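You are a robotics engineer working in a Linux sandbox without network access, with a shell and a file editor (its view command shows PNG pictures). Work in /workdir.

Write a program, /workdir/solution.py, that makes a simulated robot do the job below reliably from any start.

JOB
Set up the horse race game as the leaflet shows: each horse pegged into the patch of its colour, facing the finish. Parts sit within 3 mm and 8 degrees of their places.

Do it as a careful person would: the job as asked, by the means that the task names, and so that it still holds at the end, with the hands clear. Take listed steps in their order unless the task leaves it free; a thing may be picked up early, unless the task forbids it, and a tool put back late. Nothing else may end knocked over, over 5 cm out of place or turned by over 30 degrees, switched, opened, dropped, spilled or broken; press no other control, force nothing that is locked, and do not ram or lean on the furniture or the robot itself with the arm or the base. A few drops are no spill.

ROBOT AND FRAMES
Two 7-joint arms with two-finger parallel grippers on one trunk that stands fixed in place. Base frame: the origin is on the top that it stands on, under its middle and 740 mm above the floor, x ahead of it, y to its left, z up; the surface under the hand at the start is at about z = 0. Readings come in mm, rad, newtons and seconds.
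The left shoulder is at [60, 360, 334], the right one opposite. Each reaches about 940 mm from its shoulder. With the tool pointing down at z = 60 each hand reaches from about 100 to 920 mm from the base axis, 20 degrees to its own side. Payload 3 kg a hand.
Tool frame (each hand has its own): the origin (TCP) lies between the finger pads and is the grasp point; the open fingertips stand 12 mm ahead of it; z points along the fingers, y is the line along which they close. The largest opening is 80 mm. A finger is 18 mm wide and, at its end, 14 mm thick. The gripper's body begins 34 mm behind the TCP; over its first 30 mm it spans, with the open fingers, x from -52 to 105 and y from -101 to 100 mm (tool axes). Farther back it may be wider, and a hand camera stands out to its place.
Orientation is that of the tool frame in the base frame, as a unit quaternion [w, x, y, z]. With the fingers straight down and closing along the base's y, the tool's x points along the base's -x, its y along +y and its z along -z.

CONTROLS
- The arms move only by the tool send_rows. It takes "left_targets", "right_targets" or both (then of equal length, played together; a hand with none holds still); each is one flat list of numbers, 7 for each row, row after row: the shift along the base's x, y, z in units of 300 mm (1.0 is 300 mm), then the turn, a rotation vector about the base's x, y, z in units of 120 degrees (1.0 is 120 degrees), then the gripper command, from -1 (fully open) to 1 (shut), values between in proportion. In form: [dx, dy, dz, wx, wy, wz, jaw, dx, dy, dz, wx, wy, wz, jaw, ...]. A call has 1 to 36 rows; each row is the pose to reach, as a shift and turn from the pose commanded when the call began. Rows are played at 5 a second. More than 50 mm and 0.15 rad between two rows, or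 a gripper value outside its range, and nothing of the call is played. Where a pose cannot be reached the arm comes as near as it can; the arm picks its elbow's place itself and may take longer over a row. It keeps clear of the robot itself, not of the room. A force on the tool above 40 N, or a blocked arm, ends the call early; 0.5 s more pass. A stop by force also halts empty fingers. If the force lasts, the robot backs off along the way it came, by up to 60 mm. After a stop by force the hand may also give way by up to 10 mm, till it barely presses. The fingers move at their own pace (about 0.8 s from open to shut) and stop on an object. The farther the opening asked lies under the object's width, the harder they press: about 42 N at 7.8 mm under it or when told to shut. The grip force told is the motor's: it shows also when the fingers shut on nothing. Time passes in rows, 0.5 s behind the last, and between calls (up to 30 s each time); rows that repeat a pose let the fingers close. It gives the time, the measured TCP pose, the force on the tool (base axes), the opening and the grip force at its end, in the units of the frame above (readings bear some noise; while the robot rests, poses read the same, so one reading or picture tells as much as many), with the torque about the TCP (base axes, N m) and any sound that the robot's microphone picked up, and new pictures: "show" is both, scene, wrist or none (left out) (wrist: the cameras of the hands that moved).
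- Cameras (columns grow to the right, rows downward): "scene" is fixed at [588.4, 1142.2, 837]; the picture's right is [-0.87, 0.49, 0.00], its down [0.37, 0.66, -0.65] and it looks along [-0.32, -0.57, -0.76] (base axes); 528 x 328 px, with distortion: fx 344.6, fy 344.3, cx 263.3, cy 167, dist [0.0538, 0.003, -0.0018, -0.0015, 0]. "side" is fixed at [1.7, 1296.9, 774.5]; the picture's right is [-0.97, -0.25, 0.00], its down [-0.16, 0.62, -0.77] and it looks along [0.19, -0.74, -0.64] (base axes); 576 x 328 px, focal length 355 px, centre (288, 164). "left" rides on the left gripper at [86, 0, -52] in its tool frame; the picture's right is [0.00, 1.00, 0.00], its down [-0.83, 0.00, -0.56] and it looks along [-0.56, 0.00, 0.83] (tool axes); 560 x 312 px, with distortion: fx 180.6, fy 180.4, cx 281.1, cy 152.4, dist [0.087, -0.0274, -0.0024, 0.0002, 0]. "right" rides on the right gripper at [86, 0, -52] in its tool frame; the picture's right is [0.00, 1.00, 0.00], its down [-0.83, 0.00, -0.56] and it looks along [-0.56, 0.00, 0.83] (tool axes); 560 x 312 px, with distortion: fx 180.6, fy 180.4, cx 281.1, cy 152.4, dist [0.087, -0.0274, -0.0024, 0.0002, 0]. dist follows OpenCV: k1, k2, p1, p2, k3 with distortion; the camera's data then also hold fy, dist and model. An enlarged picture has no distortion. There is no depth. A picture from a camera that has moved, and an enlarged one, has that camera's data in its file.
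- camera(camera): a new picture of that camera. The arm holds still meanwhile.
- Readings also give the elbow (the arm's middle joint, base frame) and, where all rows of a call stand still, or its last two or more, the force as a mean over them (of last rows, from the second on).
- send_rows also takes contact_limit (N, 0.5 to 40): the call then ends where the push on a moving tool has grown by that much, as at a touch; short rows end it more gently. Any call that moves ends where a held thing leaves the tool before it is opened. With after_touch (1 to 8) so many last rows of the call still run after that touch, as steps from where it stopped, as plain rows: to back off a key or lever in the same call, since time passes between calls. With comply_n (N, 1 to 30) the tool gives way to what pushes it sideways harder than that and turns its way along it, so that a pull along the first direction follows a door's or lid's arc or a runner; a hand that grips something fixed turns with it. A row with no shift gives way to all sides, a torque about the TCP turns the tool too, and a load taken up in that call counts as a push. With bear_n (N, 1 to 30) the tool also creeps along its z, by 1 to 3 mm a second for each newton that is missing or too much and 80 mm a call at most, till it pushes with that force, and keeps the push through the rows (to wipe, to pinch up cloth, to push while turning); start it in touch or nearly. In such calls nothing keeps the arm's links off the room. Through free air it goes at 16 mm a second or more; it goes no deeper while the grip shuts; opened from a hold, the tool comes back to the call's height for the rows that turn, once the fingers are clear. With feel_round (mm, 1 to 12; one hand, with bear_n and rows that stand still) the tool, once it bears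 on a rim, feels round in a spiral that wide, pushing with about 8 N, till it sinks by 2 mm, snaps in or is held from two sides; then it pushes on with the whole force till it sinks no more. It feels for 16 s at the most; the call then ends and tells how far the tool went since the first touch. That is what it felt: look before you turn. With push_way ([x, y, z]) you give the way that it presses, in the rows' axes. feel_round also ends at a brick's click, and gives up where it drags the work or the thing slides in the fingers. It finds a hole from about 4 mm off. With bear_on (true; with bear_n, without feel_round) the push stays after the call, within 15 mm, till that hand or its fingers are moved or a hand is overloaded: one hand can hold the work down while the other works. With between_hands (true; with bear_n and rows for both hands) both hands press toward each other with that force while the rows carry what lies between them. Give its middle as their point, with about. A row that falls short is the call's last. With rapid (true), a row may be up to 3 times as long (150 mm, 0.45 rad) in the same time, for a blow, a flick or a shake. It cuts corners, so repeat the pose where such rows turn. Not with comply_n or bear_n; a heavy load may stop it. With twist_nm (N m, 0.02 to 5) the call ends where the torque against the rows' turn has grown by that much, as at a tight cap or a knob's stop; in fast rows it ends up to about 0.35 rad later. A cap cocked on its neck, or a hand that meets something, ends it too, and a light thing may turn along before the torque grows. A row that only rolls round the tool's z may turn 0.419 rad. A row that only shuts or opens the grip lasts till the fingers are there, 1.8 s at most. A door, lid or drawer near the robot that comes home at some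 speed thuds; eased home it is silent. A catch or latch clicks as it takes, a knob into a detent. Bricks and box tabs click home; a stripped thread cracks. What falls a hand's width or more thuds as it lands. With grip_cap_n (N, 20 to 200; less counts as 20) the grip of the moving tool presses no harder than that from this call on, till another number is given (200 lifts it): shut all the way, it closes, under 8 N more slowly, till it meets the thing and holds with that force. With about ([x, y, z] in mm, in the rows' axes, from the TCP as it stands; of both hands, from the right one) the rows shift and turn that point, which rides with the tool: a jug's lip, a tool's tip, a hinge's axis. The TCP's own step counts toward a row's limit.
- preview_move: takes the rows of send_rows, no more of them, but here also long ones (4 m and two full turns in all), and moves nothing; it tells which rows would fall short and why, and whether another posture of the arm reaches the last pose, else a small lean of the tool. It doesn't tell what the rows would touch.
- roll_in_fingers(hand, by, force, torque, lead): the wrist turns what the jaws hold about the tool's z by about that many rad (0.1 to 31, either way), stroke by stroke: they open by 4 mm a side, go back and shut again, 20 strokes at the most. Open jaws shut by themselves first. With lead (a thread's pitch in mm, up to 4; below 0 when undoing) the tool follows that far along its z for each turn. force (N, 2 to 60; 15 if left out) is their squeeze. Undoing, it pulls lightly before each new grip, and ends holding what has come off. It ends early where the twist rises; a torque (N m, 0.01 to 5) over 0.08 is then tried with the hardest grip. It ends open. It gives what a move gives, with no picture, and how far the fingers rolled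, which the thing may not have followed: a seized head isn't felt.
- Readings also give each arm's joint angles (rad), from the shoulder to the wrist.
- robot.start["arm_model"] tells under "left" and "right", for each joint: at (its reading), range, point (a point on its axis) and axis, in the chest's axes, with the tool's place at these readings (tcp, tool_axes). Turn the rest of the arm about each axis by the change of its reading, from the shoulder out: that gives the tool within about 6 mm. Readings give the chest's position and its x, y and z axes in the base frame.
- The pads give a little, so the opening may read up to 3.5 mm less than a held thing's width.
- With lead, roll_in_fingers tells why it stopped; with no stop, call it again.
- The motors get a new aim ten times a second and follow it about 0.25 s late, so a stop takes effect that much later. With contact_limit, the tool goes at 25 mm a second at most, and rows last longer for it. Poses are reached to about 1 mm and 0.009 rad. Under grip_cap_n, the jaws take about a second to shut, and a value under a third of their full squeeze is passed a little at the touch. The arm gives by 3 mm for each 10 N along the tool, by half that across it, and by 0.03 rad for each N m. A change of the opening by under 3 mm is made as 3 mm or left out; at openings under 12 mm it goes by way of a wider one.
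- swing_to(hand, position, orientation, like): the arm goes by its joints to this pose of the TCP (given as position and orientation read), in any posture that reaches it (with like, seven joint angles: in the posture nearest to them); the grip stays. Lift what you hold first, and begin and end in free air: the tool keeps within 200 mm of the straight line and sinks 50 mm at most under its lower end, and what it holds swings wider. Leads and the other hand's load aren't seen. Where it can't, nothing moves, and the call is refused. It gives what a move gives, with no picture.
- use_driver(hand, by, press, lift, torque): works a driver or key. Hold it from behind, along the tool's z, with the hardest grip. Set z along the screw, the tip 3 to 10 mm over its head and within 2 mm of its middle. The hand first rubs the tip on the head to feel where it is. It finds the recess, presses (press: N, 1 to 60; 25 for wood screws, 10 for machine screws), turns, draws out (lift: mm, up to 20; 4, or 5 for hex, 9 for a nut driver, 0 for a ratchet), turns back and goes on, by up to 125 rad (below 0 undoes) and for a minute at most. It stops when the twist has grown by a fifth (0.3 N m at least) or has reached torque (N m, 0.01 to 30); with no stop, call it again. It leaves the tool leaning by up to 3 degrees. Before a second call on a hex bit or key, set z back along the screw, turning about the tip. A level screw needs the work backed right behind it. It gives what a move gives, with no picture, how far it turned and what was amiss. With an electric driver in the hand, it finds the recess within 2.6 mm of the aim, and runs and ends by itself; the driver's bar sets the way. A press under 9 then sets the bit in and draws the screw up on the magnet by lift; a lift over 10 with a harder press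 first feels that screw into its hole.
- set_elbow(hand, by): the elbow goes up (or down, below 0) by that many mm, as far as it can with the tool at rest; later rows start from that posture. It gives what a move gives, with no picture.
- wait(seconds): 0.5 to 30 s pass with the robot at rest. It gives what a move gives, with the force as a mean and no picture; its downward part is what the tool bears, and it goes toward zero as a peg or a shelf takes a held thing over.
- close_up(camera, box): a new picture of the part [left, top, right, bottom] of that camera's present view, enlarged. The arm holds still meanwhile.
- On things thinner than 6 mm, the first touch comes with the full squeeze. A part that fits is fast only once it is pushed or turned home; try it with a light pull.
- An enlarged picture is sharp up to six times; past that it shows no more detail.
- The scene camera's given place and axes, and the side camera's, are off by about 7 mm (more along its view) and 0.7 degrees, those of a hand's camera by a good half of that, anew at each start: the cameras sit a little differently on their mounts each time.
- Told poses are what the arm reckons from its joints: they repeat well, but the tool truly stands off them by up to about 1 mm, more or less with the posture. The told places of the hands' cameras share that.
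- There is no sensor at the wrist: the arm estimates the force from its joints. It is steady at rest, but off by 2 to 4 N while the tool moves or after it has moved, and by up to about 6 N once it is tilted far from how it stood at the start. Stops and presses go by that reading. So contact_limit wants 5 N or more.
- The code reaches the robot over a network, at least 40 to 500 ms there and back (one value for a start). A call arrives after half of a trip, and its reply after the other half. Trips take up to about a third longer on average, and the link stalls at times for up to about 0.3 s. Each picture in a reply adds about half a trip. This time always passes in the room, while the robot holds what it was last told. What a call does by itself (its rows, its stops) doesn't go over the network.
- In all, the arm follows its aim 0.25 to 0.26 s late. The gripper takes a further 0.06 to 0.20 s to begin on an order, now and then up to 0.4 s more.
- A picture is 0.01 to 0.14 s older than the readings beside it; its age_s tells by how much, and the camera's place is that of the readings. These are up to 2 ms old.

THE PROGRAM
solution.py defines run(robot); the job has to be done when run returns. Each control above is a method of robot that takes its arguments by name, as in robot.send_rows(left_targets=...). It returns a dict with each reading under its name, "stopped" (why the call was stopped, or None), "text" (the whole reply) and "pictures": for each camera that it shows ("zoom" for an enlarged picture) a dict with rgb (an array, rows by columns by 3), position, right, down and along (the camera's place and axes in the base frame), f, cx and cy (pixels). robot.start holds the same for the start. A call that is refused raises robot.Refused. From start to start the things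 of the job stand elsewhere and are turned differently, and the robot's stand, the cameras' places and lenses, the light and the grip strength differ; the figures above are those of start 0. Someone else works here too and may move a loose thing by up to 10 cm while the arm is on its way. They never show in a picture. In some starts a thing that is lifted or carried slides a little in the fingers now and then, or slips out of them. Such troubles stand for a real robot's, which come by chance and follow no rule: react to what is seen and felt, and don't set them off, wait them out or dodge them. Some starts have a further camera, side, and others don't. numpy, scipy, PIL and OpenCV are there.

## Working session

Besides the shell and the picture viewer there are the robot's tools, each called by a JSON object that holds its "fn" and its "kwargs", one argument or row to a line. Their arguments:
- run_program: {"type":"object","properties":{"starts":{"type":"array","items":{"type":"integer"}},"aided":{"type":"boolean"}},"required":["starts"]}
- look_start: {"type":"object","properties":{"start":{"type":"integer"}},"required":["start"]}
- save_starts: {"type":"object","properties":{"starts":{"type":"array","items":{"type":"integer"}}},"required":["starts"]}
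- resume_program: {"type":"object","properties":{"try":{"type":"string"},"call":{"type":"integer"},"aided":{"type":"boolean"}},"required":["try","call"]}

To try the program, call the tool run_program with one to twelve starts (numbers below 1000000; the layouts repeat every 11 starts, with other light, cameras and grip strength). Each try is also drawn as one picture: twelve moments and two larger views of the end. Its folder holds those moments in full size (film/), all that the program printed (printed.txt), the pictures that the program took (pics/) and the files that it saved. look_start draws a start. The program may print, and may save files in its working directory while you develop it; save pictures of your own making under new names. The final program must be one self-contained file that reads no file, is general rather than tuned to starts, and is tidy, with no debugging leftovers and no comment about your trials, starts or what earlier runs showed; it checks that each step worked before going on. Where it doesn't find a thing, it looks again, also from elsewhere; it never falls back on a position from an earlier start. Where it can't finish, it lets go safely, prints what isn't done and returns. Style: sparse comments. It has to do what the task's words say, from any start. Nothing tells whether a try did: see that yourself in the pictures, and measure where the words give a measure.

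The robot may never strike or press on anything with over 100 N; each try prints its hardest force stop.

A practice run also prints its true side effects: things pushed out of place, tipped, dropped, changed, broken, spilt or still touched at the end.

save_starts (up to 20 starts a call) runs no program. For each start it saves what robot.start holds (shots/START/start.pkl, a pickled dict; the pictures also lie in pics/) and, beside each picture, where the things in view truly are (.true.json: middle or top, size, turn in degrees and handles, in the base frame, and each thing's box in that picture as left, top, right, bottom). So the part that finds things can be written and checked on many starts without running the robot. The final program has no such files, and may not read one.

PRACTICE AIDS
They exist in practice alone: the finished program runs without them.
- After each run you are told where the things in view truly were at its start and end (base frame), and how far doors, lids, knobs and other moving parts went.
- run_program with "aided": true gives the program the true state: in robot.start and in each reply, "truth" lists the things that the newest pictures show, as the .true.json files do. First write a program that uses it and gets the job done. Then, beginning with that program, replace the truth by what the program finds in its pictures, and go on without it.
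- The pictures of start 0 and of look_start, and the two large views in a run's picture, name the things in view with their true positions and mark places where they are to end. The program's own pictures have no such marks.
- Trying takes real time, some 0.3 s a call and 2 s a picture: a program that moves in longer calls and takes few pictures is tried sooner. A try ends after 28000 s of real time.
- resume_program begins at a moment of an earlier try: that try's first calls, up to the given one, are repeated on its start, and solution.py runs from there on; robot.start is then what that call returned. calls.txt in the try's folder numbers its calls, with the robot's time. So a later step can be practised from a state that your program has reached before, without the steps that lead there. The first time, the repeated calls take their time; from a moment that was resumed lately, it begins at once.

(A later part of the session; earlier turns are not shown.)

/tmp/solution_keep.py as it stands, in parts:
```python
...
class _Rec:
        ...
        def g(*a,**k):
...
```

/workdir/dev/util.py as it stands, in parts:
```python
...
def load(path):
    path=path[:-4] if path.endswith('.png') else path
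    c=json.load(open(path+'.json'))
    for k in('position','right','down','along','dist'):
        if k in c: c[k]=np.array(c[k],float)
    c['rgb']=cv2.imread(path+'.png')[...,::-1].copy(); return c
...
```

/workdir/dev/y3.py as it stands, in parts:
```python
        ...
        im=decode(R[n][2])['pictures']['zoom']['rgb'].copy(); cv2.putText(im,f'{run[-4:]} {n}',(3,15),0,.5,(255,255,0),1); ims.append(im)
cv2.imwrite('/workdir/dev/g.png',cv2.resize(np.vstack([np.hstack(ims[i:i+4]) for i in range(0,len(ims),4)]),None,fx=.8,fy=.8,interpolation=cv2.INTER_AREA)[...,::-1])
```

```bash
cd /workdir; cat src/d_vision.py src/b2_models.py
```

```text
# ---------------------------------------------------------------- seeing

def ramp(value, start, end):
    return np.clip((value - start) / (end - start), 0, 1)


def colour_cast(rgb):
    """The camera's gain for each colour, from the grey things that fill most of a picture."""
    tone = np.log(rgb.reshape(-1, 3)[::7] + 1.0)
    tone = tone[(tone.min(1) > 3.7) & (tone.max(1) < 5.45)]
    tone, cast = tone - tone.mean(1, keepdims=True), np.zeros(3)
    for radius in (.25, .12, .06):
        cast = np.median(np.vstack([tone[np.linalg.norm(tone - cast, axis=1) < radius], cast]), 0)
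    return np.exp(cast).astype(np.float32)


class View:
    def __init__(self, picture, cast=1, mount=EYE, blockers=()):
        axes = np.column_stack([picture[k] for k in ("right", "down", "along")])
        self.told = pose(Rotation.from_matrix(axes).as_matrix(), picture["position"])
        self.tool, self.blockers = self.told @ inv(CAMERA), list(blockers)
        self.f, self.principal = picture["f"], np.array([picture["cx"], picture["cy"]])
        self.size = np.array(picture["rgb"].shape[1::-1])
        self.rgb = cv2.GaussianBlur(picture["rgb"].astype(np.float32) / cast, (0, 0), .7)
        tone = np.log(self.rgb + 14)
        grey = tone.mean(2, keepdims=True)
        self.tone = grey + 2 * (tone - grey)
        self.remount(mount)

    def remount(self, mount):
        self.T = self.told @ mount
        self.eye = self.T[:3, 3]

    def project(self, X):
        d = (X - self.eye) @ self.T[:3, :3]
        return d[..., :2] / np.maximum(d[..., 2:], 1e-3) * self.f + self.principal

    def shows(self, X, blockers=()):
        uv = self.project(X)
        inside = ((uv > 2) & (uv < self.size - 3)).all(-1)
        inside[inside] = ~hidden(self.blockers + list(blockers), X[inside], self.eye)
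        return inside

    def sample(self, image, uv):
        uv = np.clip(uv, -1, 2000).astype(np.float32)
        return cv2.remap(image, uv[..., 0], uv[..., 1], cv2.INTER_LINEAR, borderMode=cv2.BORDER_REPLICATE)


def visible_lines(shape, T, view, blockers, most):
    eye = apply(inv(T), view.eye)
    lines = shape.lines(eye)
    keep = np.flatnonzero(view.shows(apply(T, lines[0] + .5 * lines[2]), blockers))
    keep = keep[np.linspace(0, len(keep) - 1, min(len(keep), most)).astype(int)]
    keep = keep[~shape.shades(lines[0][keep] + .55 * lines[2][keep], eye)]
    return [column[keep] for column in lines]


def probe_lines(lines, T, view, spread):
    """Searches across each edge: its direction, its offset in mm, its weight and how well it is borne out."""
    X, tangent, _, _, polarity = lines
    across = unit(np.cross(tangent, X - apply(inv(T), view.eye)))
    uv = view.project(apply(T, X))
    normal = unit(view.project(apply(T, X + .1 * tangent)) - uv)[:, ::-1] * [1, -1]
    scale = dot(view.project(apply(T, X + .1 * across)) - uv, normal) * 10
    normal, scale = normal * np.sign(scale)[:, None], np.abs(scale) + 1e-6
    sigma = np.maximum(spread * scale, .8)
    pitch = np.maximum(.8, sigma / 3.2)[:, None]
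    steps = np.arange(-10, 11) * pitch
    profile = view.sample(view.tone, uv[:, None] + steps[..., None] * normal[:, None])
    change = profile[:, 2:] - profile[:, :-2]
    strength = np.where(polarity[:, None] != 0, (-polarity[:, None] * change.mean(2)).clip(0), np.sqrt((change ** 2).mean(2)))
    before, peak, after = strength[:, :-2], strength[:, 1:-1], strength[:, 2:]
    is_peak = (peak > before) & (peak >= after)
    offset = is_peak * (steps[:, 2:-2] + pitch * .5 * (before - after) / np.minimum(before - 2 * peak + after, -1e-6))
    weight = is_peak * peak ** 2 / (peak ** 2 + .01) * np.exp(-.5 * (offset / sigma[:, None]) ** 2)
    support = weight.max(1)
    weight = weight ** 2 * np.sqrt(peak)
    return across, dot(weight, offset) / (weight.sum(1) + 1e-9) / scale, support * (spread * scale / sigma) ** 2, support


def on_level(shape, T, give=.02):
    """The slack of a thing that rests on a level top."""
    return 30, 30, give, give / 3, give / 3, .02 if shape.is_round and abs(T[2, 2]) > .9 else 30


def refine(shape, T, views, slack, axes=None, spreads=(2.5, 1.5, .8, .4), blockers=(), most=500):
    """Fits the shape's edges to the pictures: its pose, and how well the edges, those of its ends too, are borne out.

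    Slack is how far (mm, degrees) it may leave T along the axes.
    """
    base = pose(np.eye(3) if axes is None else axes[:3, :3], apply(T, shape.centre))
    stiffness = np.diag(1 / (np.array(slack) * np.repeat([1, np.pi / 180], 3)) ** 2)
    change, start = np.zeros(6), inv(base) @ T
    for spread in spreads:
        lines = [visible_lines(shape, T, view, blockers, most) for view in views]
        seen = [(found, view) for found, view in zip(lines, views) if len(found[0]) > 5]
        for _ in range(3):
            normal, pull, local = stiffness.copy(), -stiffness @ change, inv(base) @ T
            for found, view in seen:
                across, offset, weight, _ = probe_lines(found, T, view, spread)
                across = across @ local[:3, :3].T
                slope = np.hstack([across, np.cross(apply(local, found[0]) - change[:3], across)])
                weight = weight * np.where(found[3], 1, .5) / (2 * spread) ** 2
                normal += slope.T * weight @ slope
                pull += slope.T * weight @ offset
            change += 1.3 * np.linalg.solve(normal, pull)
            T = base @ twist(change) @ start
    probes = [np.column_stack(probe_lines(found, T, view, .4))[found[3]] for found, view in seen]
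    lengthwise, support = np.vstack(probes + [np.zeros((8, 6))])[:, [0, 5]].T
    return T, min(support.mean(), .22 + (support @ lengthwise ** 2 + .05) / (lengthwise @ lengthwise + .5))


def misfit(shape, T, view, blockers):
    """How many of the shape's tells the picture belies, and how many it shows."""
    _, tells, limit = FLIPS[shape]
    X, normals, eye = shape.skin[tells != 0], shape.normals[tells != 0], apply(inv(T), view.eye)
    shown = view.shows(apply(T, X + .5 * normals), blockers) & ~shape.shades(X + .55 * normals, eye)
    weight = shown * ramp(dot(normals, unit(eye - X)), .15, 1)
    rgb = view.sample(view.rgb, view.project(apply(T, X + np.arange(-3, 4)[:, None, None] * X_AXIS * (shape is BEAM)))) + 5
    paleness = ramp(rgb.min(-1) / rgb.max(-1), limit - .06, limit + .06)
    return np.array([(np.abs(paleness - (tells[tells != 0] > 0)) @ weight).min(), weight.sum()])


def right_way_up(shape, T, views, blockers):
    """T itself, or the same outline upside down if the colours clearly speak for that."""
    if shape not in FLIPS or not views:
        return T
    flipped = T @ FLIPS[shape].T
    (wrong, shown), (still_wrong, then_shown) = (sum(misfit(shape, P, view, blockers) for view in views) for P in (T, flipped))
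    return flipped if still_wrong < min(wrong - 3 - shown / 12, 1 + then_shown / 4) else T


def lock_on_board(view, board):
    """The board's pose as the picture has it, tried from ever farther round the given one, and its support."""
    fits = []
    for reach in (13, 26):
        if not fits or fits[0][1] < .6:
            fits += [refine(BOARD, board @ shift(*offset), [view], [30] * 6, spreads=(6, 4, 2.5, 1.5, .8, .4, .4), most=900)
                     for offset in lattice(*[span(-reach, reach, 13)] * 2)]
            fits.sort(key=lambda fit: -fit[1])
    return fits[0]


def calibrate(views, board, give):
    """The camera's true place on its hand and the board's pose, which may shift by give; None if the pictures don't tell."""
    fits = [(view, *lock_on_board(view, board)) for view in views]
    pairs = [(view, T) for view, T, support in fits if support > .45]
    corners = lattice((-70, 70), (-60, 60), (0,))
    leeway = np.array([4, 4, 4, .008, .008, .008, give, give, .5, .001, .001, give / 300])

    def gaps(v):
        true = apply(board @ twist(v[6:]), corners)
        return np.array([apply(view.told @ twist(v[:6]) @ inv(view.told) @ T, corners) - true for view, T in pairs])

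    while len(pairs) >= (2 if give > 1 else 1):
        v = least_squares(lambda v: np.append(gaps(v), v / leeway), np.zeros(12), loss="soft_l1").x
        errors = np.linalg.norm(gaps(v), axis=-1).mean(1)
        if errors.max() < 4:
            return twist(v[:6]), board @ twist(v[6:])
        del pairs[errors.argmax()]
    return None


PATCHES = {"yellow": (-132, 18), "blue": (-68, 54), "red": (-132, 90),
           "black": (-68, -90), "orange": (-132, -54), "purple": (-68, -18)}
BOARD_HEIGHT, BLOCK_HEIGHT, PEG, POST_HEIGHT = 22, 20, 10, 76
LETTER_STEMS = (-60.8, -36.1, -20.9, -8.2, 6.9, 48.5, 61)
HORSE_OUTLINE = [
    (-28.7, 29.8), (-31, 27.9), (-24.9, 24.7), (-18, 25.9), (-17.6, 22.8), (-19.7, 18.9), (-24.3, 17.3),
    (-30.4, 11.9), (-28.6, 9.9), (-23.3, 14), (-18.1, 14.8), (-14.4, 16.5), (-14.8, 14), (-18.4, 11.8), (-21.4, 6),
    (-18.4, 6), (-16.2, 9.7), (-10.6, 12.3), (-7.4, 17.8), (-2, 16.6), (4.9, 16.7), (9.2, 13.4), (12.1, 11),
    (7.3, 7.7), (8.2, 6), (10.4, 6), (16.2, 10.4), (13.2, 15.9), (18.8, 15.4), (28.6, 9.2), (29.8, 11.6),
    (19.7, 19), (14.4, 20.4), (15, 24.1), (18.1, 29.1), (21.1, 29.1), (25.6, 25.3), (29.3, 24.7), (31, 27.2),
    (27.6, 32.2), (24.2, 35.9), (23.4, 40), (21.2, 37.2), (16.2, 37.9), (17.3, 35.9), (11.6, 35.9), (13.1, 34.1),
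    (7.5, 32.4), (4.4, 29.1), (-3.2, 27.7), (-10.4, 29.7), (-15.6, 29.1), (-19.2, 31), (-24.3, 31.6), (-29.7, 35.8)]


def peg(x=0.0):
    return lathe([(0, -PEG), (1.5, -PEG), (3, 1.5 - PEG), (3, 0), (0, 0)], "wood", x)


def horse_shape():
    label = [(-6, 17), (6, 17), (6, 27), (-6, 27)]
    marks = [stroke((a[0], 5 * s, a[1]), (b[0], 5 * s, b[1]), s * Y_AXIS, 0, 1.6)
             for s in (1, -1) for a, b in zip(label, label[1:] + label[:1])]

    def paint(X, normals, colours):
        colours[(np.abs(normals[:, 1]) > .5) & (np.abs(X[:, 0]) < 6.5) & (np.abs(X[:, 2] - 22) < 5.5)] = ""

    boxes = [Box((-31, -5, 9), (31, 5, 36)), Box((12, -5, 36), (26, 5, 40)), Box((-25, -6.5, 0), (25, 6.5, 9)),
             Box((-19, -3, -PEG), (19, 3, 0))]
    pieces = [prism(HORSE_OUTLINE, 5, "own"), slab(-25, 25, 0, 6, 6.5, "wood", .8), peg(-16), peg(16)]
    return Shape(pieces, [(0, 0, 360), (93, 0, 360), (-93, 0, 360), (180, 4.5, 360)], marks, paint, boxes)


def fence_shape():
    posts = [slab(x - 5, x + 5, 0, 30, 5, "own", .8, 2) for x in (-48, 0, 48)]
    rails = [slab(-56, 56, z, z + 7, 4, "own", .8, 2) for z in (8.5, 21.5)]
    boxes = [Box((-56, -5, 8), (56, 5, 30))] + [Box((x - 5, -5, z), (x + 5, 5, 8)) for x, z in ((-48, -PEG), (0, 0), (48, -PEG))]
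    return Shape(posts + rails + [peg(-48), peg(48)], [(0, 0, 180), (90, 0, 360), (180, 0, 180)], boxes=boxes, turns=2)


def cup_shape():
    profile = [(0, 0), (11, 0), (11, 4.5), (4, 7), (4, 15), (11, 22), (13, 40), (11.5, 40), (9.7, 23), (0, 19)]
    boxes = [Box((-12, -12, 18), (12, 12, 40)), Box((-10, -10, 0), (10, 10, 6)), Box((-3, -3, -PEG), (3, 3, 18))]
    return Shape([lathe(profile, "own"), peg()], [(0, 0, 0), (87, 0, 360), (180, 0, 0)], boxes=boxes, turns=ROUND)


def post_shape():
    bands, top = np.linspace(14.6, 70.6, 6), POST_HEIGHT
    shaft = lathe([(0, 0), (9, 0), (9, 4), (7, 6), (7, top), (0, top)], "white")
    tip = lathe([(0, top), (3, top), (3, top + 8.5), (1.5, top + PEG), (0, top + PEG)], "wood")

    def paint(X, normals, colours):
        colours[np.searchsorted(bands, X[:, 2]) % 2 == 1] = "own"

    boxes = [Box((-7, -7, 0), (7, 7, top)), Box((-3, -3, -PEG), (3, 3, top + PEG))]
    marks = [ring(z * Z_AXIS, 7, 24, upright=True) for z in bands]
    return Shape([shaft, tip, peg()], [(0, 0, 0), (91.6, 0, 360)], marks, paint, boxes, turns=ROUND)


def beam_shape():
    def paint(X, normals, colours):
        colours[(np.abs(normals[:, 1]) > .5) & (np.abs(X[:, 0]) < 64)] = ""

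    marks = [stroke(*[(-s * (stem + 2.3 * side), 8 * s, z) for z in (4, 22)], s * Y_AXIS, -side, 3.5)
             for stem, s, side in lattice(LETTER_STEMS, (1, -1), (1, -1))]
    return Shape([slab(-134, 134, 0, 26, 8, "own", 1.2, 2)], [(0, 0, 180), (90, 0, 180)], marks, paint, convex=True, turns=2)


def block_shape(length, width):
    return Shape([slab(-length / 2, length / 2, -BLOCK_HEIGHT, 0, width / 2, "own", 1.5, 4)], [(0, 0, 180)], convex=True, turns=2)


def leaflet_shape():
    """The lowest strip of the sheet with its two pictures; the boxes take in the whole stand."""
    lean = turn("y", -62)
    outline = apply(lean, np.array([(0, 0, -3), (100, 0, -3), (100, 0, 0), (0, 0, 0.)]))[:, ::2]
    pictures = [[(16, -56), (84, -56), (84, -146), (16, -146)], [(15, 130), (56, 152), (73, 84), (43, 50)]]
    marks = [stroke(*apply(lean, np.c_[[a, b], [0, 0]]), lean[:3, 2])
             for corners in pictures for a, b in zip(corners, corners[1:] + corners[:1])]

    def paint(X, normals, colours):
        sheet = X @ lean[:3, :2]
        for corners in pictures:
            colours[[cv2.pointPolygonTest(np.float32(corners), tuple(point), False) > 0 for point in sheet]] = "own"

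    boxes = [Box((0, -210, -24), (300, 210, 0), lean), Box((0, -210, 0), (193, 210, 4)), Box((70, -210, 0), (193, 210, 125))]
    return Shape([prism(outline, 210, "", 0, 4)], [(0, 0, 40)], marks, paint, boxes, convex=True)


def board_shape():
    holes = ([(x, y) for x in range(-148, 77, 32) for y in range(-90, 91, 36)]
             + [(x, y) for x in (-152, -56, -24, 72, 116) for y in (-122, 122)] + [(158, 18)])
    marks = [ring(np.array([x, y, 0]), 3.6, 10) for x, y in holes]
    for y, s in itertools.product(range(-108, 109, 36), (1, -1)):
        marks.append(stroke((-175, y + .8 * s, 0), (102, y + .8 * s, 0), Z_AXIS, s, 6))
    for (x, y), s in itertools.product(PATCHES.values(), (1, -1)):
        marks.append(stroke((x - 24, y + 14 * s, 0), (x + 24, y + 14 * s, 0), Z_AXIS, 0, 4))
        marks.append(stroke((x + 28 * s, y - 10, 0), (x + 28 * s, y + 10, 0), Z_AXIS))
    marks += [stroke((x, -108, 0), (x, 108, 0), Z_AXIS, 0, 4) for x in (104, 116, 128)]
    marks += [stroke((104, y, 0), (128, y, 0), Z_AXIS, 0, 6) for y in range(-108, 109, 12)]

    def paint(X, normals, colours):
        top = normals[:, 2] > .5
        colours[top] = "green"
        track = top & (X[:, 0] < 128) & (np.abs(X[:, 1]) < 108)
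        chequer = np.where(((X[track, 0] - 104) // 12 + X[track, 1] // 12) % 2, "black", "white")
        colours[track] = np.where(X[track, 0] > 104, chequer, "own")
        for colour, centre in PATCHES.items():
            colours[top & (np.abs(X[:, :2] - centre) < (26, 12)).all(1)] = colour

    return Shape([slab(-180, 180, -BOARD_HEIGHT, 0, 136, "", 1.5, 4)], [(0, 0, 360)], marks, paint, convex=True)


# Fence and beam have much the same outline upside down. Their tells are spots that are pale (1) or coloured (-1),
# as parted by a limit on the ratio of a pixel's weakest to its strongest channel.
Flip = namedtuple("Flip", "T tells limit")


def fence_flip(shape):
    x, y, z = shape.skin.T
    over_pegs = (z > 29.9) & (np.hypot(np.abs(x) - 48, y) < 3)
    return Flip(shift(z=30) @ turn("x", 180), np.where(shape.colours == "wood", -1, over_pegs), .8)


def beam_flip(shape):
    reading, lettered = -shape.skin[:, 0] * shape.normals[:, 1], (shape.colours == "") & (np.abs(shape.skin[:, 2] - 13) < 8.5)
    stems = np.abs(reading[:, None] - LETTER_STEMS).min(1) < 1.6
    return Flip(shift(z=26) @ turn("x", 180), lettered * np.where(np.abs(reading + 28) < 4, -1, stems), .66)


BOARD, LEAFLET, BLOCKS = board_shape(), leaflet_shape(), (block_shape(175, 210), block_shape(130, 240))
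HORSE, FENCE, CUP, POST, BEAM = horse_shape(), fence_shape(), cup_shape(), post_shape(), beam_shape()
PEG_REACH = {HORSE: 16, FENCE: 48, CUP: 0, POST: 0, BEAM: 122}
FLIPS = {FENCE: fence_flip(FENCE), BEAM: beam_flip(BEAM)}

# The leaflet's steps: each part with its pose on the board, whose x points to the finish.
SLOTS = ([(f"{colour} horse", shift(*patch)) for colour, patch in PATCHES.items()]
         + [("fence", shift(x, y)) for y in (122, -122) for x in (-104, 24)] + [("cup", shift(158, 18))]
         + [("post", shift(116, y)) for y in (122, -122)] + [("beam", shift(116, 0, POST_HEIGHT - 1) @ turn("z", 90))])
```

```bash
cd /workdir; sed -n 180,305p runs/064_start1651/calls.txt | cut -c1-170; ls runs/064_start1651/pics/*.png | xargs -n1 basename | tr '\n' ' '
```

```text
180 368.9 s send_rows
181 369.3 s close_up
182 371.1 s send_rows
183 372.6 s send_rows
184 372.9 s close_up
185 375.1 s send_rows
186 378.3 s swing_to
187 378.7 s preview_move
188 379.0 s close_up
189 383.5 s swing_to
190 383.9 s close_up
191 384.4 s close_up
192 385.0 s close_up
193 385.4 s close_up
194 392.5 s swing_to
195 392.9 s close_up
196 393.4 s close_up
197 393.8 s close_up
198 394.3 s close_up
199 425.5 s send_rows
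200 429.8 s swing_to
201 430.1 s preview_move
202 430.5 s close_up
203 434.3 s swing_to
204 434.6 s close_up
205 435.2 s close_up
206 435.7 s close_up
207 436.2 s close_up
208 439.2 s swing_to
209 439.5 s close_up
210 445.3 s swing_to
211 445.6 s close_up
212 446.1 s close_up
213 477.3 s send_rows
214 481.9 s swing_to
215 482.3 s preview_move
216 482.6 s close_up
217 484.4 s send_rows
218 488.7 s swing_to
219 489.0 s preview_move
220 489.4 s close_up
221 492.9 s send_rows
222 494.1 s send_rows
223 495.6 s send_rows
224 495.9 s close_up
225 500.5 s swing_to
226 501.3 s preview_move
227 502.1 s preview_move
228 506.6 s send_rows
229 510.1 s swing_to
230 510.4 s preview_move
231 510.8 s close_up
232 514.0 s send_rows
233 514.4 s close_up
234 516.7 s send_rows
235 520.7 s send_rows
236 521.0 s close_up
237 522.8 s send_rows
238 524.2 s send_rows
239 524.5 s close_up
240 526.8 s send_rows
241 529.7 s swing_to
242 532.6 s swing_to
243 532.9 s preview_move
244 533.2 s close_up
245 536.7 s send_rows
246 538.2 s send_rows
247 539.6 s send_rows
248 539.9 s close_up
249 543.4 s swing_to
250 544.3 s preview_move
251 548.6 s send_rows
252 549.0 s preview_move
253 549.3 s close_up
254 552.6 s send_rows
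255 552.9 s close_up
256 555.2 s send_rows
257 558.0 s send_rows
258 558.4 s close_up
259 560.1 s send_rows
260 561.5 s send_rows
261 561.9 s close_up
262 564.1 s send_rows
263 568.0 s swing_to
264 570.4 s swing_to
265 572.8 s swing_to
266 574.2 s swing_to
267 574.6 s preview_move
268 574.9 s close_up
269 578.4 s send_rows
270 579.9 s send_rows
271 581.4 s send_rows
272 581.7 s close_up
273 589.7 s swing_to
274 593.0 s swing_to
275 595.7 s swing_to
276 598.7 s swing_to
277 601.9 s swing_to
278 602.7 s preview_move
279 605.5 s send_rows
280 605.9 s preview_move
281 606.2 s close_up
282 609.4 s send_rows
283 609.7 s close_up
284 612.6 s send_rows
285 612.9 s close_up
286 614.6 s send_rows
287 616.1 s send_rows
288 616.4 s close_up
289 620.6 s swing_to
290 623.9 s swing_to
291 627.1 s swing_to
292 627.5 s close_up
293 628.0 s close_up
294 628.5 s close_up
295 628.9 s close_up
296 631.8 s swing_to
297 632.1 s close_up
298 632.6 s close_up
299 633.1 s close_up
300 633.6 s close_up
301 645.8 s send_rows
302 648.5 s swing_to
303 652.3 s swing_to
304 652.7 s preview_move
305 653.0 s close_up
000_left.png 000_right.png 000_scene.png 000_side.png 001_zoom.png 009_zoom.png 010_zoom.png 011_zoom.png 013_zoom.png 017_zoom.png 019_zoom.png 023_zoom.png 033_zoom.png 036_zoom.png 039_zoom.png 042_zoom.png 043_zoom.png 044_zoom.png 045_zoom.png 046_zoom.png 047_zoom.png 053_zoom.png 054_zoom.png 055_zoom.png 056_zoom.png 057_zoom.png 058_zoom.png 059_zoom.png 060_zoom.png 063_zoom.png 064_zoom.png 065_zoom.png 066_zoom.png 067_zoom.png 068_zoom.png 071_zoom.png 072_zoom.png 073_zoom.png 074_zoom.png 075_zoom.png 076_zoom.png 080_zoom.png 081_zoom.png 082_zoom.png 085_zoom.png 086_zoom.png 087_zoom.png 092_zoom.png 097_zoom.png 104_zoom.png 106_zoom.png 109_zoom.png 112_zoom.png 120_zoom.png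 126_zoom.png 127_zoom.png 128_zoom.png 129_zoom.png 131_zoom.png 132_zoom.png 133_zoom.png 134_zoom.png 137_zoom.png 142_zoom.png 146_zoom.png 156_zoom.png 157_zoom.png 165_zoom.png 168_zoom.png 170_zoom.png 174_zoom.png 177_zoom.png 181_zoom.png 186_zoom.png 194_zoom.png 195_zoom.png 206_zoom.png 209_zoom.png 211_zoom.png 214_zoom.png 217_zoom.png 221_zoom.png 223_zoom.png 224_zoom.png 225_zoom.png 226_zoom.png 229_zoom.png 230_zoom.png 231_zoom.png 232_zoom.png 237_zoom.png 239_zoom.png 240_zoom.png 241_zoom.png 242_zoom.png 244_zoom.png 246_zoom.png 247_zoom.png 252_zoom.png 256_zoom.png 260_zoom.png 270_zoom.png 272_zoom.png 275_zoom.png 278_zoom.png 283_zoom.png 288_zoom.png 294_zoom.png 296_zoom.png 299_zoom.png 303_zoom.png 310_zoom.png 314_zoom.png 325_zoom.png 327_zoom.png 329_zoom.png 332_zoom.png 337_zoom.png 338_zoom.png 339_zoom.png 340_zoom.png 342_zoom.png 343_zoom.png 344_zoom.png 345_zoom.png 350_zoom.png 354_zoom.png 359_zoom.png 361_zoom.png 365_zoom.png 367_zoom.png 370_zoom.png 374_zoom.png 378_zoom.png 380_zoom.png 384_zoom.png 388_zoom.png 390_zoom.png 394_zoom.png 403_zoom.png 404_zoom.png 411_zoom.png 419_zoom.png 421_zoom.png 430_zoom.png 433_zoom.png 435_zoom.png 439_zoom.png 442_zoom.png 446_zoom.png 450_zoom.png 454_zoom.png 456_zoom.png 458_zoom.png 461_zoom.png 467_zoom.png 471_zoom.png 475_zoom.png 477_zoom.png 479_zoom.png 482_zoom.png 489_zoom.png 494_zoom.png 498_zoom.png 500_zoom.png 503_zoom.png 506_zoom.png 516_zoom.png 520_zoom.png 524_zoom.png 528_zoom.png 530_zoom.png 532_zoom.png 535_zoom.png 537_zoom.png 538_zoom.png 539_zoom.png 540_zoom.png 544_zoom.png 547_zoom.png 548_zoom.png 549_zoom.png 550_zoom.png 552_zoom.png 553_zoom.png 554_zoom.png 555_zoom.png 557_zoom.png 558_zoom.png 562_zoom.png 566_zoom.png 570_zoom.png 572_zoom.png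 574_zoom.png 577_zoom.png 584_zoom.png 588_zoom.png 591_zoom.png 593_zoom.png 595_zoom.png 599_zoom.png 604_zoom.png 609_zoom.png 612_zoom.png 614_zoom.png 616_zoom.png 619_zoom.png 621_zoom.png 622_zoom.png 623_zoom.png 624_zoom.png 
```

```bash
cd /workdir; cat src/g_finding.py src/d2_matching.py src/b_shapes.py
```

```text
Find = namedtuple("Find", "score T")


def resting_poses(shape, floors):
    """The ways in which a shape may rest on floors at these heights, with its middle over the origin."""
    poses = []
    for roll, pitch, period in shape.stances:
        T = turn("x", roll) @ turn("y", pitch) @ shift(*-shape.centre)
        T = shift(z=-apply(T, shape.skin)[:, 2].min()) @ T
        heights = floors + [floor - PEG for floor in floors if floor and not roll and shape is not BEAM]
        count = max(1, round(period / min(15, 4.5 + 600 / shape.size)))
        poses += [shift(z=z) @ turn("z", period * (k / count - .5)) @ T for z in heights for k in range(count)]
    return poses


def telling(plans, shape, centre, count):
    """The plans that tell most about a place, with their weights."""
    pairs = sorted(((plan.worth(centre, shape.size / 3), plan) for plan in plans), key=lambda pair: -pair[0])
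    used = [pair for pair in pairs[:count] if pair[0] > .3 * pairs[0][0]]
    return [(worth / sum(worth for worth, _ in used), plan) for worth, plan in used]


def is_borne(shape, T, floors):
    """Whether a thing at T rests on the table or on one of the floors, without being sunk into one."""
    X = apply(T, shape.hull)
    gap = clearance(floors, X)
    return gap[shape.hull[:, 2] > -.5].min() > -3.5 and (X[:, 2].min() < 3 or gap[X[:, 2] < X[:, 2].min() + 1].min() < 1.5)


def rate(thing, T, used, reach):
    """The best place within reach of T over the level, by the thing's colours and outline."""
    step = used[0][1].step
    cells = int(reach / step)
    scores = sum(weight * np.tensordot([.5, 1.2], plan.scores(thing, T, cells), 1) for weight, plan in used)
    best = np.array(np.unravel_index(scores.argmax(), scores.shape))
    return Find(scores.max(), shift(*(best - cells) * step) @ T)


def ranked(finds):
    return sorted(finds, key=lambda find: -find.score)


def distinct(shape, finds, gap, count):
    """The best finds that lie this far from each other."""
    kept = []
    for find in ranked(finds):
        if len(kept) < count and all(shape.offset(find.T, other.T) > gap for other in kept):
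            kept.append(find)
    return kept


def match(thing, plans, eye, spot, floors):
    """Poses at which the thing's colours fit round a spot seen from eye, the best first."""
    shape, centre = thing.shape, np.append(spot, PLAN_LEVEL)
    used, found = telling(plans, shape, centre, 2), []
    heights = {round(box.centre[2] + box.extent[2]) for box in floors if box.distance(centre) < .6 * shape.size}
    for T in resting_poses(shape, [0] + sorted(heights)[-1:]) if used else ():
        rise = (apply(T, shape.centre)[2] - PLAN_LEVEL) / (eye[2] - PLAN_LEVEL)
        found.append(rate(thing, shift(*spot + (eye[:2] - spot) * rise) @ T, used, max(20, .2 * shape.size)))
    return [find for find in ranked(found)[:40] if not floors or is_borne(shape, find.T, floors)]


def headroom(shape, T, floors):
    """How far a thing at T can sink before it meets the table or a floor."""
    X = apply(T, shape.hull)
    tops = [(floor.distance(X * [1, 1, 0] + Z_AXIS) < 0) * 2 * floor.half[2] for floor in floors]
    return (X[:, 2] - np.max(tops + [0 * X[:, 2]], 0)).min()


def tumble(thing, centre, plans, floors):
    """Poses at any tilt at which the thing's colours fit round a place, as of one that fell and leans on something."""
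    shape, rng = thing.shape, np.random.default_rng(0)
    used, middle = telling(plans, shape, centre, 3), shift(*-shape.centre)
    levers = np.linalg.norm(np.cross(np.eye(3), shape.hi - shape.lo), axis=1) / 2
    finds = []
    for R in Rotation.random(1200, random_state=rng).as_matrix() if used else ():
        T, ray = pose(R, centre) @ middle, used[0][1].view.eye - centre
        if np.ptp(apply(T, shape.hull)[:, 2]) < 105:
            T = shift(*-headroom(shape, T, floors) * ray / ray[2]) @ T
            finds.append(rate(thing, T, used, max(20, .2 * shape.size)))
    for spread in (8, 6, 4, 3, 2, 1.5):
        finds = distinct(shape, finds, 1.5 * spread, 8)
        for T, jolt in itertools.product([find.T for find in finds], spread * rng.normal(size=(20, 4))):
            T = shift(z=.6 * jolt[3]) @ T @ inv(middle) @ twist(np.r_[0, 0, 0, jolt[:3] / levers]) @ middle
            finds.append(rate(thing, shift(z=max(0, -PEG - headroom(shape, T, floors))) @ T, used, 4 + 2 * spread))
    return distinct(shape, finds, 5, 6)


def judge(thing, T, plans, blockers, give=.02):
    """Fits the thing to the pictures from T on, and tells how well its edges and colours are borne out."""
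    shape, edges, colours = thing.shape, 0, 0
    used = telling(plans, shape, apply(T, shape.centre), 3)
    views, spreads = [plan.view for _, plan in used], [spread for spread in (6, 4, 2.5, 1.5, .8) if spread <= 1.5 * plans[0].step]
    fitted, _ = refine(shape, T, views, on_level(shape, T, give), None, spreads, blockers, 250)
    T = right_way_up(shape, fitted, views, blockers)
    for weight, plan in used:
        own, support = refine(shape, T, [plan.view], (1, 1, .5, .5, .5, 1), None, (.7, .4), blockers, 300)
        edges += weight * support
        colours += weight * plan.scores(thing, own, 1)[0].max()
    floats = T is not fitted and not is_borne(shape, T, blockers)
    return Find(edges + .5 * colours - .2 * floats, own if len(used) == 1 else T)


def search(thing, plans, floors=(), blockers=(), spots=5):
    """Where the thing may be, the likeliest place first."""
    shape, tried, rough = thing.shape, [], []
    for plan in plans:
        plan.maps.pop(thing.colour, None)
    peaks = sorted(((*peak, plan.view.eye) for plan in plans for peak in plan.peaks(thing)), key=lambda peak: -peak[0])
    for strength, spot, eye in peaks:
        is_new = all(np.linalg.norm(spot - other) > max(16, .16 * shape.size) for other in tried)
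        if len(tried) < spots and strength > .25 * peaks[0][0] and is_new:
            tried.append(spot)
            rough += match(thing, plans, eye, spot, floors)[:10]
    rough, corners, starts = ranked(rough), shape.corners(), []
    for score, T in rough:
        gaps = [np.abs(apply(T, corners) - apply(other, corners)).max() for other in starts]
        nearby = sum(np.linalg.norm(apply(T - other, shape.centre)) < 30 for other in starts)
        if score > .45 * rough[0][0] and min(gaps, default=99) > 8 and nearby < 4:
            starts.append(T)
    return ranked(judge(thing, T, plans, blockers) for T in starts[:4 + spots])


# ---------------------------------------------------------------- finding things by their colours

# Hue and its tolerance in degrees, least and most saturation.
HUES = {"red": (1, 10, .38, 2), "orange": (21.5, 5.5, .56, 2), "wood": (33, 6, .27, .72), "yellow": (43.5, 6, .56, 2),
        "gold": (39, 10, .62, 2), "green": (128, 25, .2, 2), "blue": (222, 16, .33, 2), "purple": (273, 20, .22, 2)}
PLAN_LEVEL, UNSEEN = 20, .25


def disc(radius):
    return cv2.getStructuringElement(cv2.MORPH_ELLIPSE, (2 * int(max(1, round(radius))) + 1,) * 2)


def grain(image, scale):
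    """Edges as a field of vectors at twice their angle, so that a dark and a light side count alike."""
    image = image.reshape(*image.shape[:2], -1)
    slope = (np.gradient(image, axis=0) + 1j * np.gradient(image, axis=1)) ** 2
    field = slope.mean(2) / (np.abs(slope).mean(2) + scale ** 2)
    return np.dstack([field.real, field.imag]).astype(np.float32)


class Plan:
    """A picture laid flat on a level plane, as a map for each colour."""

    def __init__(self, view, lo, hi, step, blockers=(), known=()):
        self.view, self.lo, self.step, self.known, self.maps = view, np.array(lo, float), step, known, {}
        xs, ys = (np.arange(a, b, step) for a, b in zip(lo, hi))
        X = lattice(xs, ys, [PLAN_LEVEL]).reshape(len(xs), len(ys), 3)
        uv = view.project(X)
        self.rgb = view.sample(view.rgb, uv)
        self.hue, self.saturation, self.value = cv2.split(cv2.cvtColor(self.rgb, cv2.COLOR_RGB2HSV))
        ground = view.eye + (X[::2, ::2] - view.eye) * (view.eye[2] - 4) / (view.eye[2] - PLAN_LEVEL)
        self.seen = cv2.resize(view.shows(ground, blockers).astype(np.float32), self.hue.shape[::-1])
        self.grain = grain(view.sample(view.tone, uv), .07) * self.seen[..., None]

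    def cells(self, X):
        eye = self.view.eye
        flat = eye + (X - eye) * ((eye[2] - PLAN_LEVEL) / np.maximum(eye[2] - X[..., 2:], 20))
        return np.rint((flat[..., :2] - self.lo) / self.step).astype(int)

    def likeness(self, colour):
        if colour in HUES:
            hue, tolerance, least, most = HUES[colour]
            off = (self.hue - hue + 180) % 360 - 180
            return (np.exp(-np.abs(off / tolerance) ** 3 / 2) * ramp(self.saturation, least - .1, least + .1)
                    * ramp(self.saturation, most + .08, most - .08) * ramp(self.value, 15, 35))
        level = self.rgb[..., 1].clip(0, 255)
        ground = cv2.medianBlur(level.astype(np.uint8), int(75 / self.step) | 1)
        contrast = (level + 5) / (ground + 5.0)
        return (ramp(contrast, 1.12, 1.45) if colour == "white" else ramp(contrast, .72, .48)) * ramp(self.saturation, .38, .24)

    def map(self, colour):
        """How like the colour each cell is, leaving out what the known things account for."""
        if colour not in self.maps:
            taken = np.zeros(self.hue.shape, np.uint8)
            for thing in self.known:
                cells = self.cells(apply(thing.T, thing.shape.skin[thing.colours == colour]))
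                cells = cells[((cells >= 0) & (cells < taken.shape)).all(1)]
                taken[cells[:, 0], cells[:, 1]] = 1
            taken = cv2.dilate(taken, disc(6 / self.step))
            self.maps[colour] = (self.likeness(colour) * (1 - taken) * self.seen).astype(np.float32)
        return self.maps[colour]

    def cut(self, image, corner, size):
        offset = np.float32([[1, 0, -corner[1]], [0, 1, -corner[0]]])
        return cv2.warpAffine(image, offset, (int(size[1]), int(size[0])), flags=cv2.INTER_NEAREST)

    def scores(self, thing, T, reach):
        """How well the thing's colours and its outline fit, for each shift of T by up to reach cells."""
        shape, eye = thing.shape, apply(inv(T), self.view.eye)
        front = np.flatnonzero(shape.normals @ (eye - shape.centre) > 0)
        front = front[np.argsort(shape.skin[front] @ (eye - shape.centre))]
        cells, border = self.cells(apply(T, shape.skin[front])), 3
        corner = cells.min(0) - border
        cells, size = cells - corner, cells.max(0) - corner + border + 1
        nearest = np.full(size, -1)
        nearest[cells[:, 0], cells[:, 1]] = front
        body = cv2.morphologyEx((nearest >= 0).astype(np.float32), cv2.MORPH_CLOSE, disc(1))
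        surround, palette = cv2.dilate(body, disc(border)) - body, thing.palette[nearest]
        weight = (nearest >= 0) * (palette >= 0) * (.25 + (shape.normals[nearest] @ T[2, :3]).clip(0))
        outline = grain(cv2.GaussianBlur(body, (3, 3), 0), .4)
        window = corner - reach, size + 2 * reach
        colours, unseen = 0, UNSEEN * (1 - self.cut(self.seen, *window))
        for index, colour in enumerate(thing.shades):
            stencil = weight * (palette == index) / (weight.sum() + 1e-6)
            stencil -= (colour == thing.colour) * .6 * surround / surround.sum()
            colours += cv2.matchTemplate(self.cut(self.map(colour), *window) + unseen, stencil.astype(np.float32), cv2.TM_CCORR)
        edges = cv2.matchTemplate(self.cut(self.grain, *window), outline, cv2.TM_CCORR)
        return np.array([colours, edges / np.linalg.norm(outline, axis=2).sum()])

    def worth(self, centre, radius):
        """How much the picture tells of a place: the share that it shows, times its sharpness there."""
        cells = int(radius / self.step) + 1
        share = self.cut(self.seen, self.cells(centre) - cells, (2 * cells, 2 * cells)).mean()
        return share * min(2.5, self.view.f / np.linalg.norm(centre - self.view.eye))

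    def peaks(self, thing):
        """Spots where the thing's colour stands out in a streak of about its size."""
        _, width, length = np.sort(thing.shape.hi - thing.shape.lo) / (2 * self.step)
        image = cv2.resize(self.map(thing.colour), None, fx=.5, fy=.5, interpolation=cv2.INTER_AREA)
        half, blur, best = int(max(.5 * length, 1.2 * width)) + 2, width / 6 + .5, 0
        u, v = np.mgrid[-half:half + 1, -half:half + 1]
        for a in np.linspace(0, np.pi, int(4 + .6 * length / blur), endpoint=False):
            along, across = u * np.cos(a) + v * np.sin(a), v * np.cos(a) - u * np.sin(a)
            middle, flanks = (np.exp(-((np.abs(across) - aside) / blur) ** 2 / 2) * (np.abs(along) < .42 * length)
                              for aside in (0, .75 * width + 1.5))
            kernel = middle / middle.sum() - flanks / flanks.sum()
            best = np.maximum(best, cv2.filter2D(image, -1, kernel, borderType=cv2.BORDER_CONSTANT))
        cells = np.argwhere((best == cv2.dilate(best, np.ones((7, 7)))) & (best > .07))
        return [(best[tuple(cell)], self.lo + (2 * cell + .5) * self.step) for cell in cells]


# ---------------------------------------------------------------- shapes

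# Edge rows: centre, tangent, the two face normals, rounding radius, role, polarity.
CREASE, SMOOTH, PAINT = range(3)
Piece = namedtuple("Piece", "edges skin colour contains")
X_AXIS, Y_AXIS, Z_AXIS = np.eye(3)
ROUND = 24


def edge_rows(centres, tangent, first, second, radius=0.0, role=CREASE, polarity=0):
    columns = [np.broadcast_to(v, centres.shape) for v in (centres, tangent, first, second)]
    return np.hstack(columns + [np.broadcast_to(v, len(centres))[:, None] for v in (radius, role, polarity)])


def between(a, b, step):
    count = max(1, round(np.linalg.norm(b - a) / step))
    return a + (b - a) * (np.arange(count)[:, None] + .5) / count


def prism(outline, half, colour, rounding=0.0, step=1.6, y=0.0):
    """An anticlockwise outline in x and z, drawn out along y."""
    outline = np.array(outline, float)
    corners = np.c_[outline[:, 0], np.full(len(outline), y), outline[:, 1]]
    sides = unit(np.roll(corners, -1, 0) - corners)
    normals = np.cross(Y_AXIS, sides)
    edges, skin = [], []
    for a, b, side, normal, before in zip(corners, np.roll(corners, -1, 0), sides, normals, np.roll(normals, 1, 0)):
        rim = between(a, b, step)
        for face in (Y_AXIS, -Y_AXIS):
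            edges.append(edge_rows(rim + face * (half - rounding) - normal * rounding, side, normal, face, rounding))
        if before @ side < 0:
            across = between(a - half * Y_AXIS, a + half * Y_AXIS, step) - (normal + before) * rounding
            edges.append(edge_rows(across, Y_AXIS, normal, before, rounding, CREASE if normal @ before < .85 else SMOOTH))
        wall = (rim[:, None] + between(-half * Y_AXIS, half * Y_AXIS, step)).reshape(-1, 3)
        skin.append(np.hstack([wall, np.broadcast_to(normal, wall.shape)]))

    def contains(X):
        inside = np.zeros(X.shape[:-1], bool)
        for (x0, z0), (x1, z1) in zip(outline, np.roll(outline, -1, 0)):
            if z0 != z1:
                inside ^= ((z0 > X[..., 2]) != (z1 > X[..., 2])) & (X[..., 0] < x0 + (X[..., 2] - z0) * (x1 - x0) / (z1 - z0))
        return inside & (np.abs(X[..., 1] - y) < half)

    lo, hi = corners.min(0), corners.max(0)
    sheet = lattice(np.arange(lo[0] + step / 2, hi[0], step), [y], np.arange(lo[2] + step / 2, hi[2], step))
    sheet = sheet[contains(sheet)]
    skin += [np.hstack([sheet + face * half, np.broadcast_to(face, sheet.shape)]) for face in (Y_AXIS, -Y_AXIS)]
    return Piece(np.vstack(edges), np.vstack(skin), colour, contains)


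def slab(x0, x1, z0, z1, half, colour, rounding=0.0, step=1.6):
    return prism([(x0, z0), (x1, z0), (x1, z1), (x0, z1)], half, colour, rounding, step)


def lathe(profile, colour, x=0.0, step=1.6):
    """A profile of radius and height, from the bottom up, turned about z."""
    profile, origin = np.array(profile, float), x * X_AXIS
    slopes = unit(np.diff(profile, axis=0))

    def around(radial, height, angles):
        return np.c_[radial * np.cos(angles), radial * np.sin(angles), np.full(len(angles), height)]

    def circle(radius):
        return np.linspace(0, 2 * np.pi, max(6, round(2 * np.pi * radius / step)), endpoint=False)

    edges, skin, sectors = [], [], np.arange(8) * np.pi / 4
    for i, (a, b, (dr, dz)) in enumerate(zip(profile, profile[1:], slopes)):
        for r, z in between(a, b, step):
            skin.append(np.hstack([origin + around(r, z, circle(r)), around(dz, -dr, circle(r))]))
            if dz > .4:
                centres = np.tile(origin + (z + r * dr / dz) * Z_AXIS, (8, 1))
                edges.append(edge_rows(centres, around(dr, dz, sectors), around(dz, -dr, sectors - np.pi / 8),
                                       around(dz, -dr, sectors + np.pi / 8), r / dz, SMOOTH))
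        er, ez = slopes[i - 1]
        if i and er * dz - ez * dr > 0:
            angles = circle(a[0])
            edges.append(edge_rows(origin + around(*a, angles), around(1, 0, angles + np.pi / 2), around(dz, -dr, angles),
                                   around(ez, -er, angles), 0, CREASE if er * dr + ez * dz < .85 else SMOOTH))
    solid = prism(profile, 1, colour).contains

    def contains(X):
        radius = np.hypot(X[..., 0] - x, X[..., 1]) + 1e-3
        return solid(np.stack([radius, 0 * radius, X[..., 2]], -1))

    return Piece(np.vstack(edges), np.vstack(skin), colour, contains)


def stroke(a, b, normal, polarity=0, step=2.5):
    a, b = np.array(a, float), np.array(b, float)
    return edge_rows(between(a, b, step), unit(b - a), normal, normal, 0, PAINT, polarity)


def ring(centre, radius, count, upright=False):
    angles = np.linspace(0, 2 * np.pi, count, endpoint=False)
    out = np.c_[np.cos(angles), np.sin(angles), 0 * angles]
    normal = out if upright else Z_AXIS
    return edge_rows(centre + radius * out, np.cross(Z_AXIS, out), normal, normal, 0, PAINT)


class Shape:
    """Edges and coloured skin of a thing in its own frame, which has x along it and z up from its seat.

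    Stances are the rolls and pitches at which it can rest, each with the range of headings worth trying.
    Turns is in how many headings it looks alike.
    """

    def __init__(self, pieces, stances, marks=(), paint=None, boxes=None, convex=False, turns=1):
        self.stances, self.is_round = stances, turns == ROUND
        self.symmetries = np.array([turn("z", 360 * k / turns) for k in range(turns)])
        self.edges = np.vstack([p.edges for p in pieces] + list(marks))
        skin = np.vstack([p.skin for p in pieces])
        colours = np.concatenate([np.full(len(p.skin), p.colour, dtype="U8") for p in pieces])
        outer = ~np.any([p.contains(skin[:, :3] + .3 * skin[:, 3:]) for p in pieces], 0)
        self.skin, self.normals, self.colours = skin[outer, :3], skin[outer, 3:], colours[outer]
        if paint:
            paint(self.skin, self.normals, self.colours)
        self.lo, self.hi = self.skin.min(0), self.skin.max(0)
        self.centre, self.size = (self.lo + self.hi) / 2, np.linalg.norm(self.hi - self.lo)
        self.boxes = boxes or [Box(self.lo, self.hi)]
        self.hull = np.vstack([box.skin(max(9, self.size / 25)) for box in self.boxes])
        self.filled = None
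        if not convex:
            axes = [np.arange(lo - .75, hi + 1, .5) for lo, hi in zip(self.lo, self.hi)]
            cells = lattice(*axes).reshape(*map(len, axes), 3)
            self.filled = np.any([p.contains(cells) for p in pieces], 0)

    def corners(self, T=EYE, margin=0):
        return apply(T, lattice(*zip(self.lo - margin, self.hi + margin)))

    def offset(self, first, second):
        """How far the shape's ends lie apart between two poses."""
        ends = self.corners() * [not self.is_round, 0, 1]
        return np.linalg.norm(apply(first @ self.symmetries, ends) - apply(second, ends), axis=-1).max(1).min()

    def shades(self, X, eye):
        """Which points the shape itself hides from the eye."""
        if self.filled is None:
            return np.zeros(len(X), bool)
        ray = unit(eye - X) + 1e-9
        depth = np.maximum((self.lo - X) / ray, (self.hi - X) / ray).min(1).clip(0)
        steps = X[:, None] + ray[:, None] * (depth[:, None] * np.linspace(0, 1, 28) ** 1.5)[..., None]
        cells = np.clip((steps - self.lo + 1) * 2, 0, np.array(self.filled.shape) - 1).astype(int)
        return self.filled[cells[..., 0], cells[..., 1], cells[..., 2]].any(1)

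    def lines(self, eye):
        """Edges turned to the eye: points, tangents, outward normals, whether each is a sure one, and polarity."""
        centre, tangent, first, second = (self.edges[:, i:i + 3] for i in (0, 3, 6, 9))
        radius, role, polarity = self.edges[:, 12:].T
        ray = unit(eye - centre - unit(first + second) * radius[:, None])
        a, b = dot(first, ray), dot(second, ray)
        contour = a * b < 0
        outward = unit(np.where(contour[:, None], first * np.abs(b)[:, None] + second * np.abs(a)[:, None], first + second))
        shown = contour | ((role != SMOOTH) & (np.minimum(a, b) > .12))
        points = centre + outward * radius[:, None]
        return points[shown], tangent[shown], outward[shown], (contour | (role == PAINT))[shown], polarity[shown]
```

```bash
cd /workdir; cat > dev/mont.py <<'EOF'
import sys, cv2, numpy as np
run=sys.argv[1]; out=[]
for n in sys.argv[2:]:
    im=cv2.imread(f"runs/{run}/pics/{int(n):03d}_zoom.png")
    s=min(480/im.shape[1],360/im.shape[0]); im=cv2.resize(im,None,fx=s,fy=s,interpolation=cv2.INTER_AREA)
    c=np.zeros((360,480,3),np.uint8); c[:im.shape[0],:im.shape[1]]=im
    cv2.putText(c,n,(5,20),0,.7,(0,0,255),2); out.append(c)
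while len(out)%3: out.append(np.zeros((360,480,3),np.uint8))
cv2.imwrite("dev/g.png",np.vstack([np.hstack(out[i:i+3]) for i in range(0,len(out),3)]))
EOF
python3 dev/mont.py 064_start1651 221 237 252 256 260 270 272 275 278; cat runs/064_start1651/pics/256_zoom.json; python3 -c "
import json
for t in json.load(open('shots/1651/pics/000_scene.true.json')) if isinstance(json.load(open('shots/1651/pics/000_scene.true.json')),list) else json.load(open('shots/1651/pics/000_scene.true.json')).items(): print(t)
" | cut -c1-260 | head -30
```

```text
{"position": [459.6, 672.4, 168.7], "right": [-0.1441, -0.9895, 0.0011], "down": [-0.9342, 0.1365, 0.3295], "along": [-0.3262, 0.0465, -0.9441], "f": 364.2, "cx": 273.1, "cy": 93.0, "age_s": 0.111}('time_s', 0.0)
('things', [{'name': 'race track board', 'centre': [361.0, 276.0, 11.0], 'size': [360.0, 272.0, 22.0], 'yaw': -90.0, 'tilt': 0, 'foot_top_z': [0.0, 22.0], 'box': [216, 118, 325, 216]}, {'name': 'red horse', 'centre': [353.0, 211.0, 28.0], 'size': [62.0, 13.0, 
```

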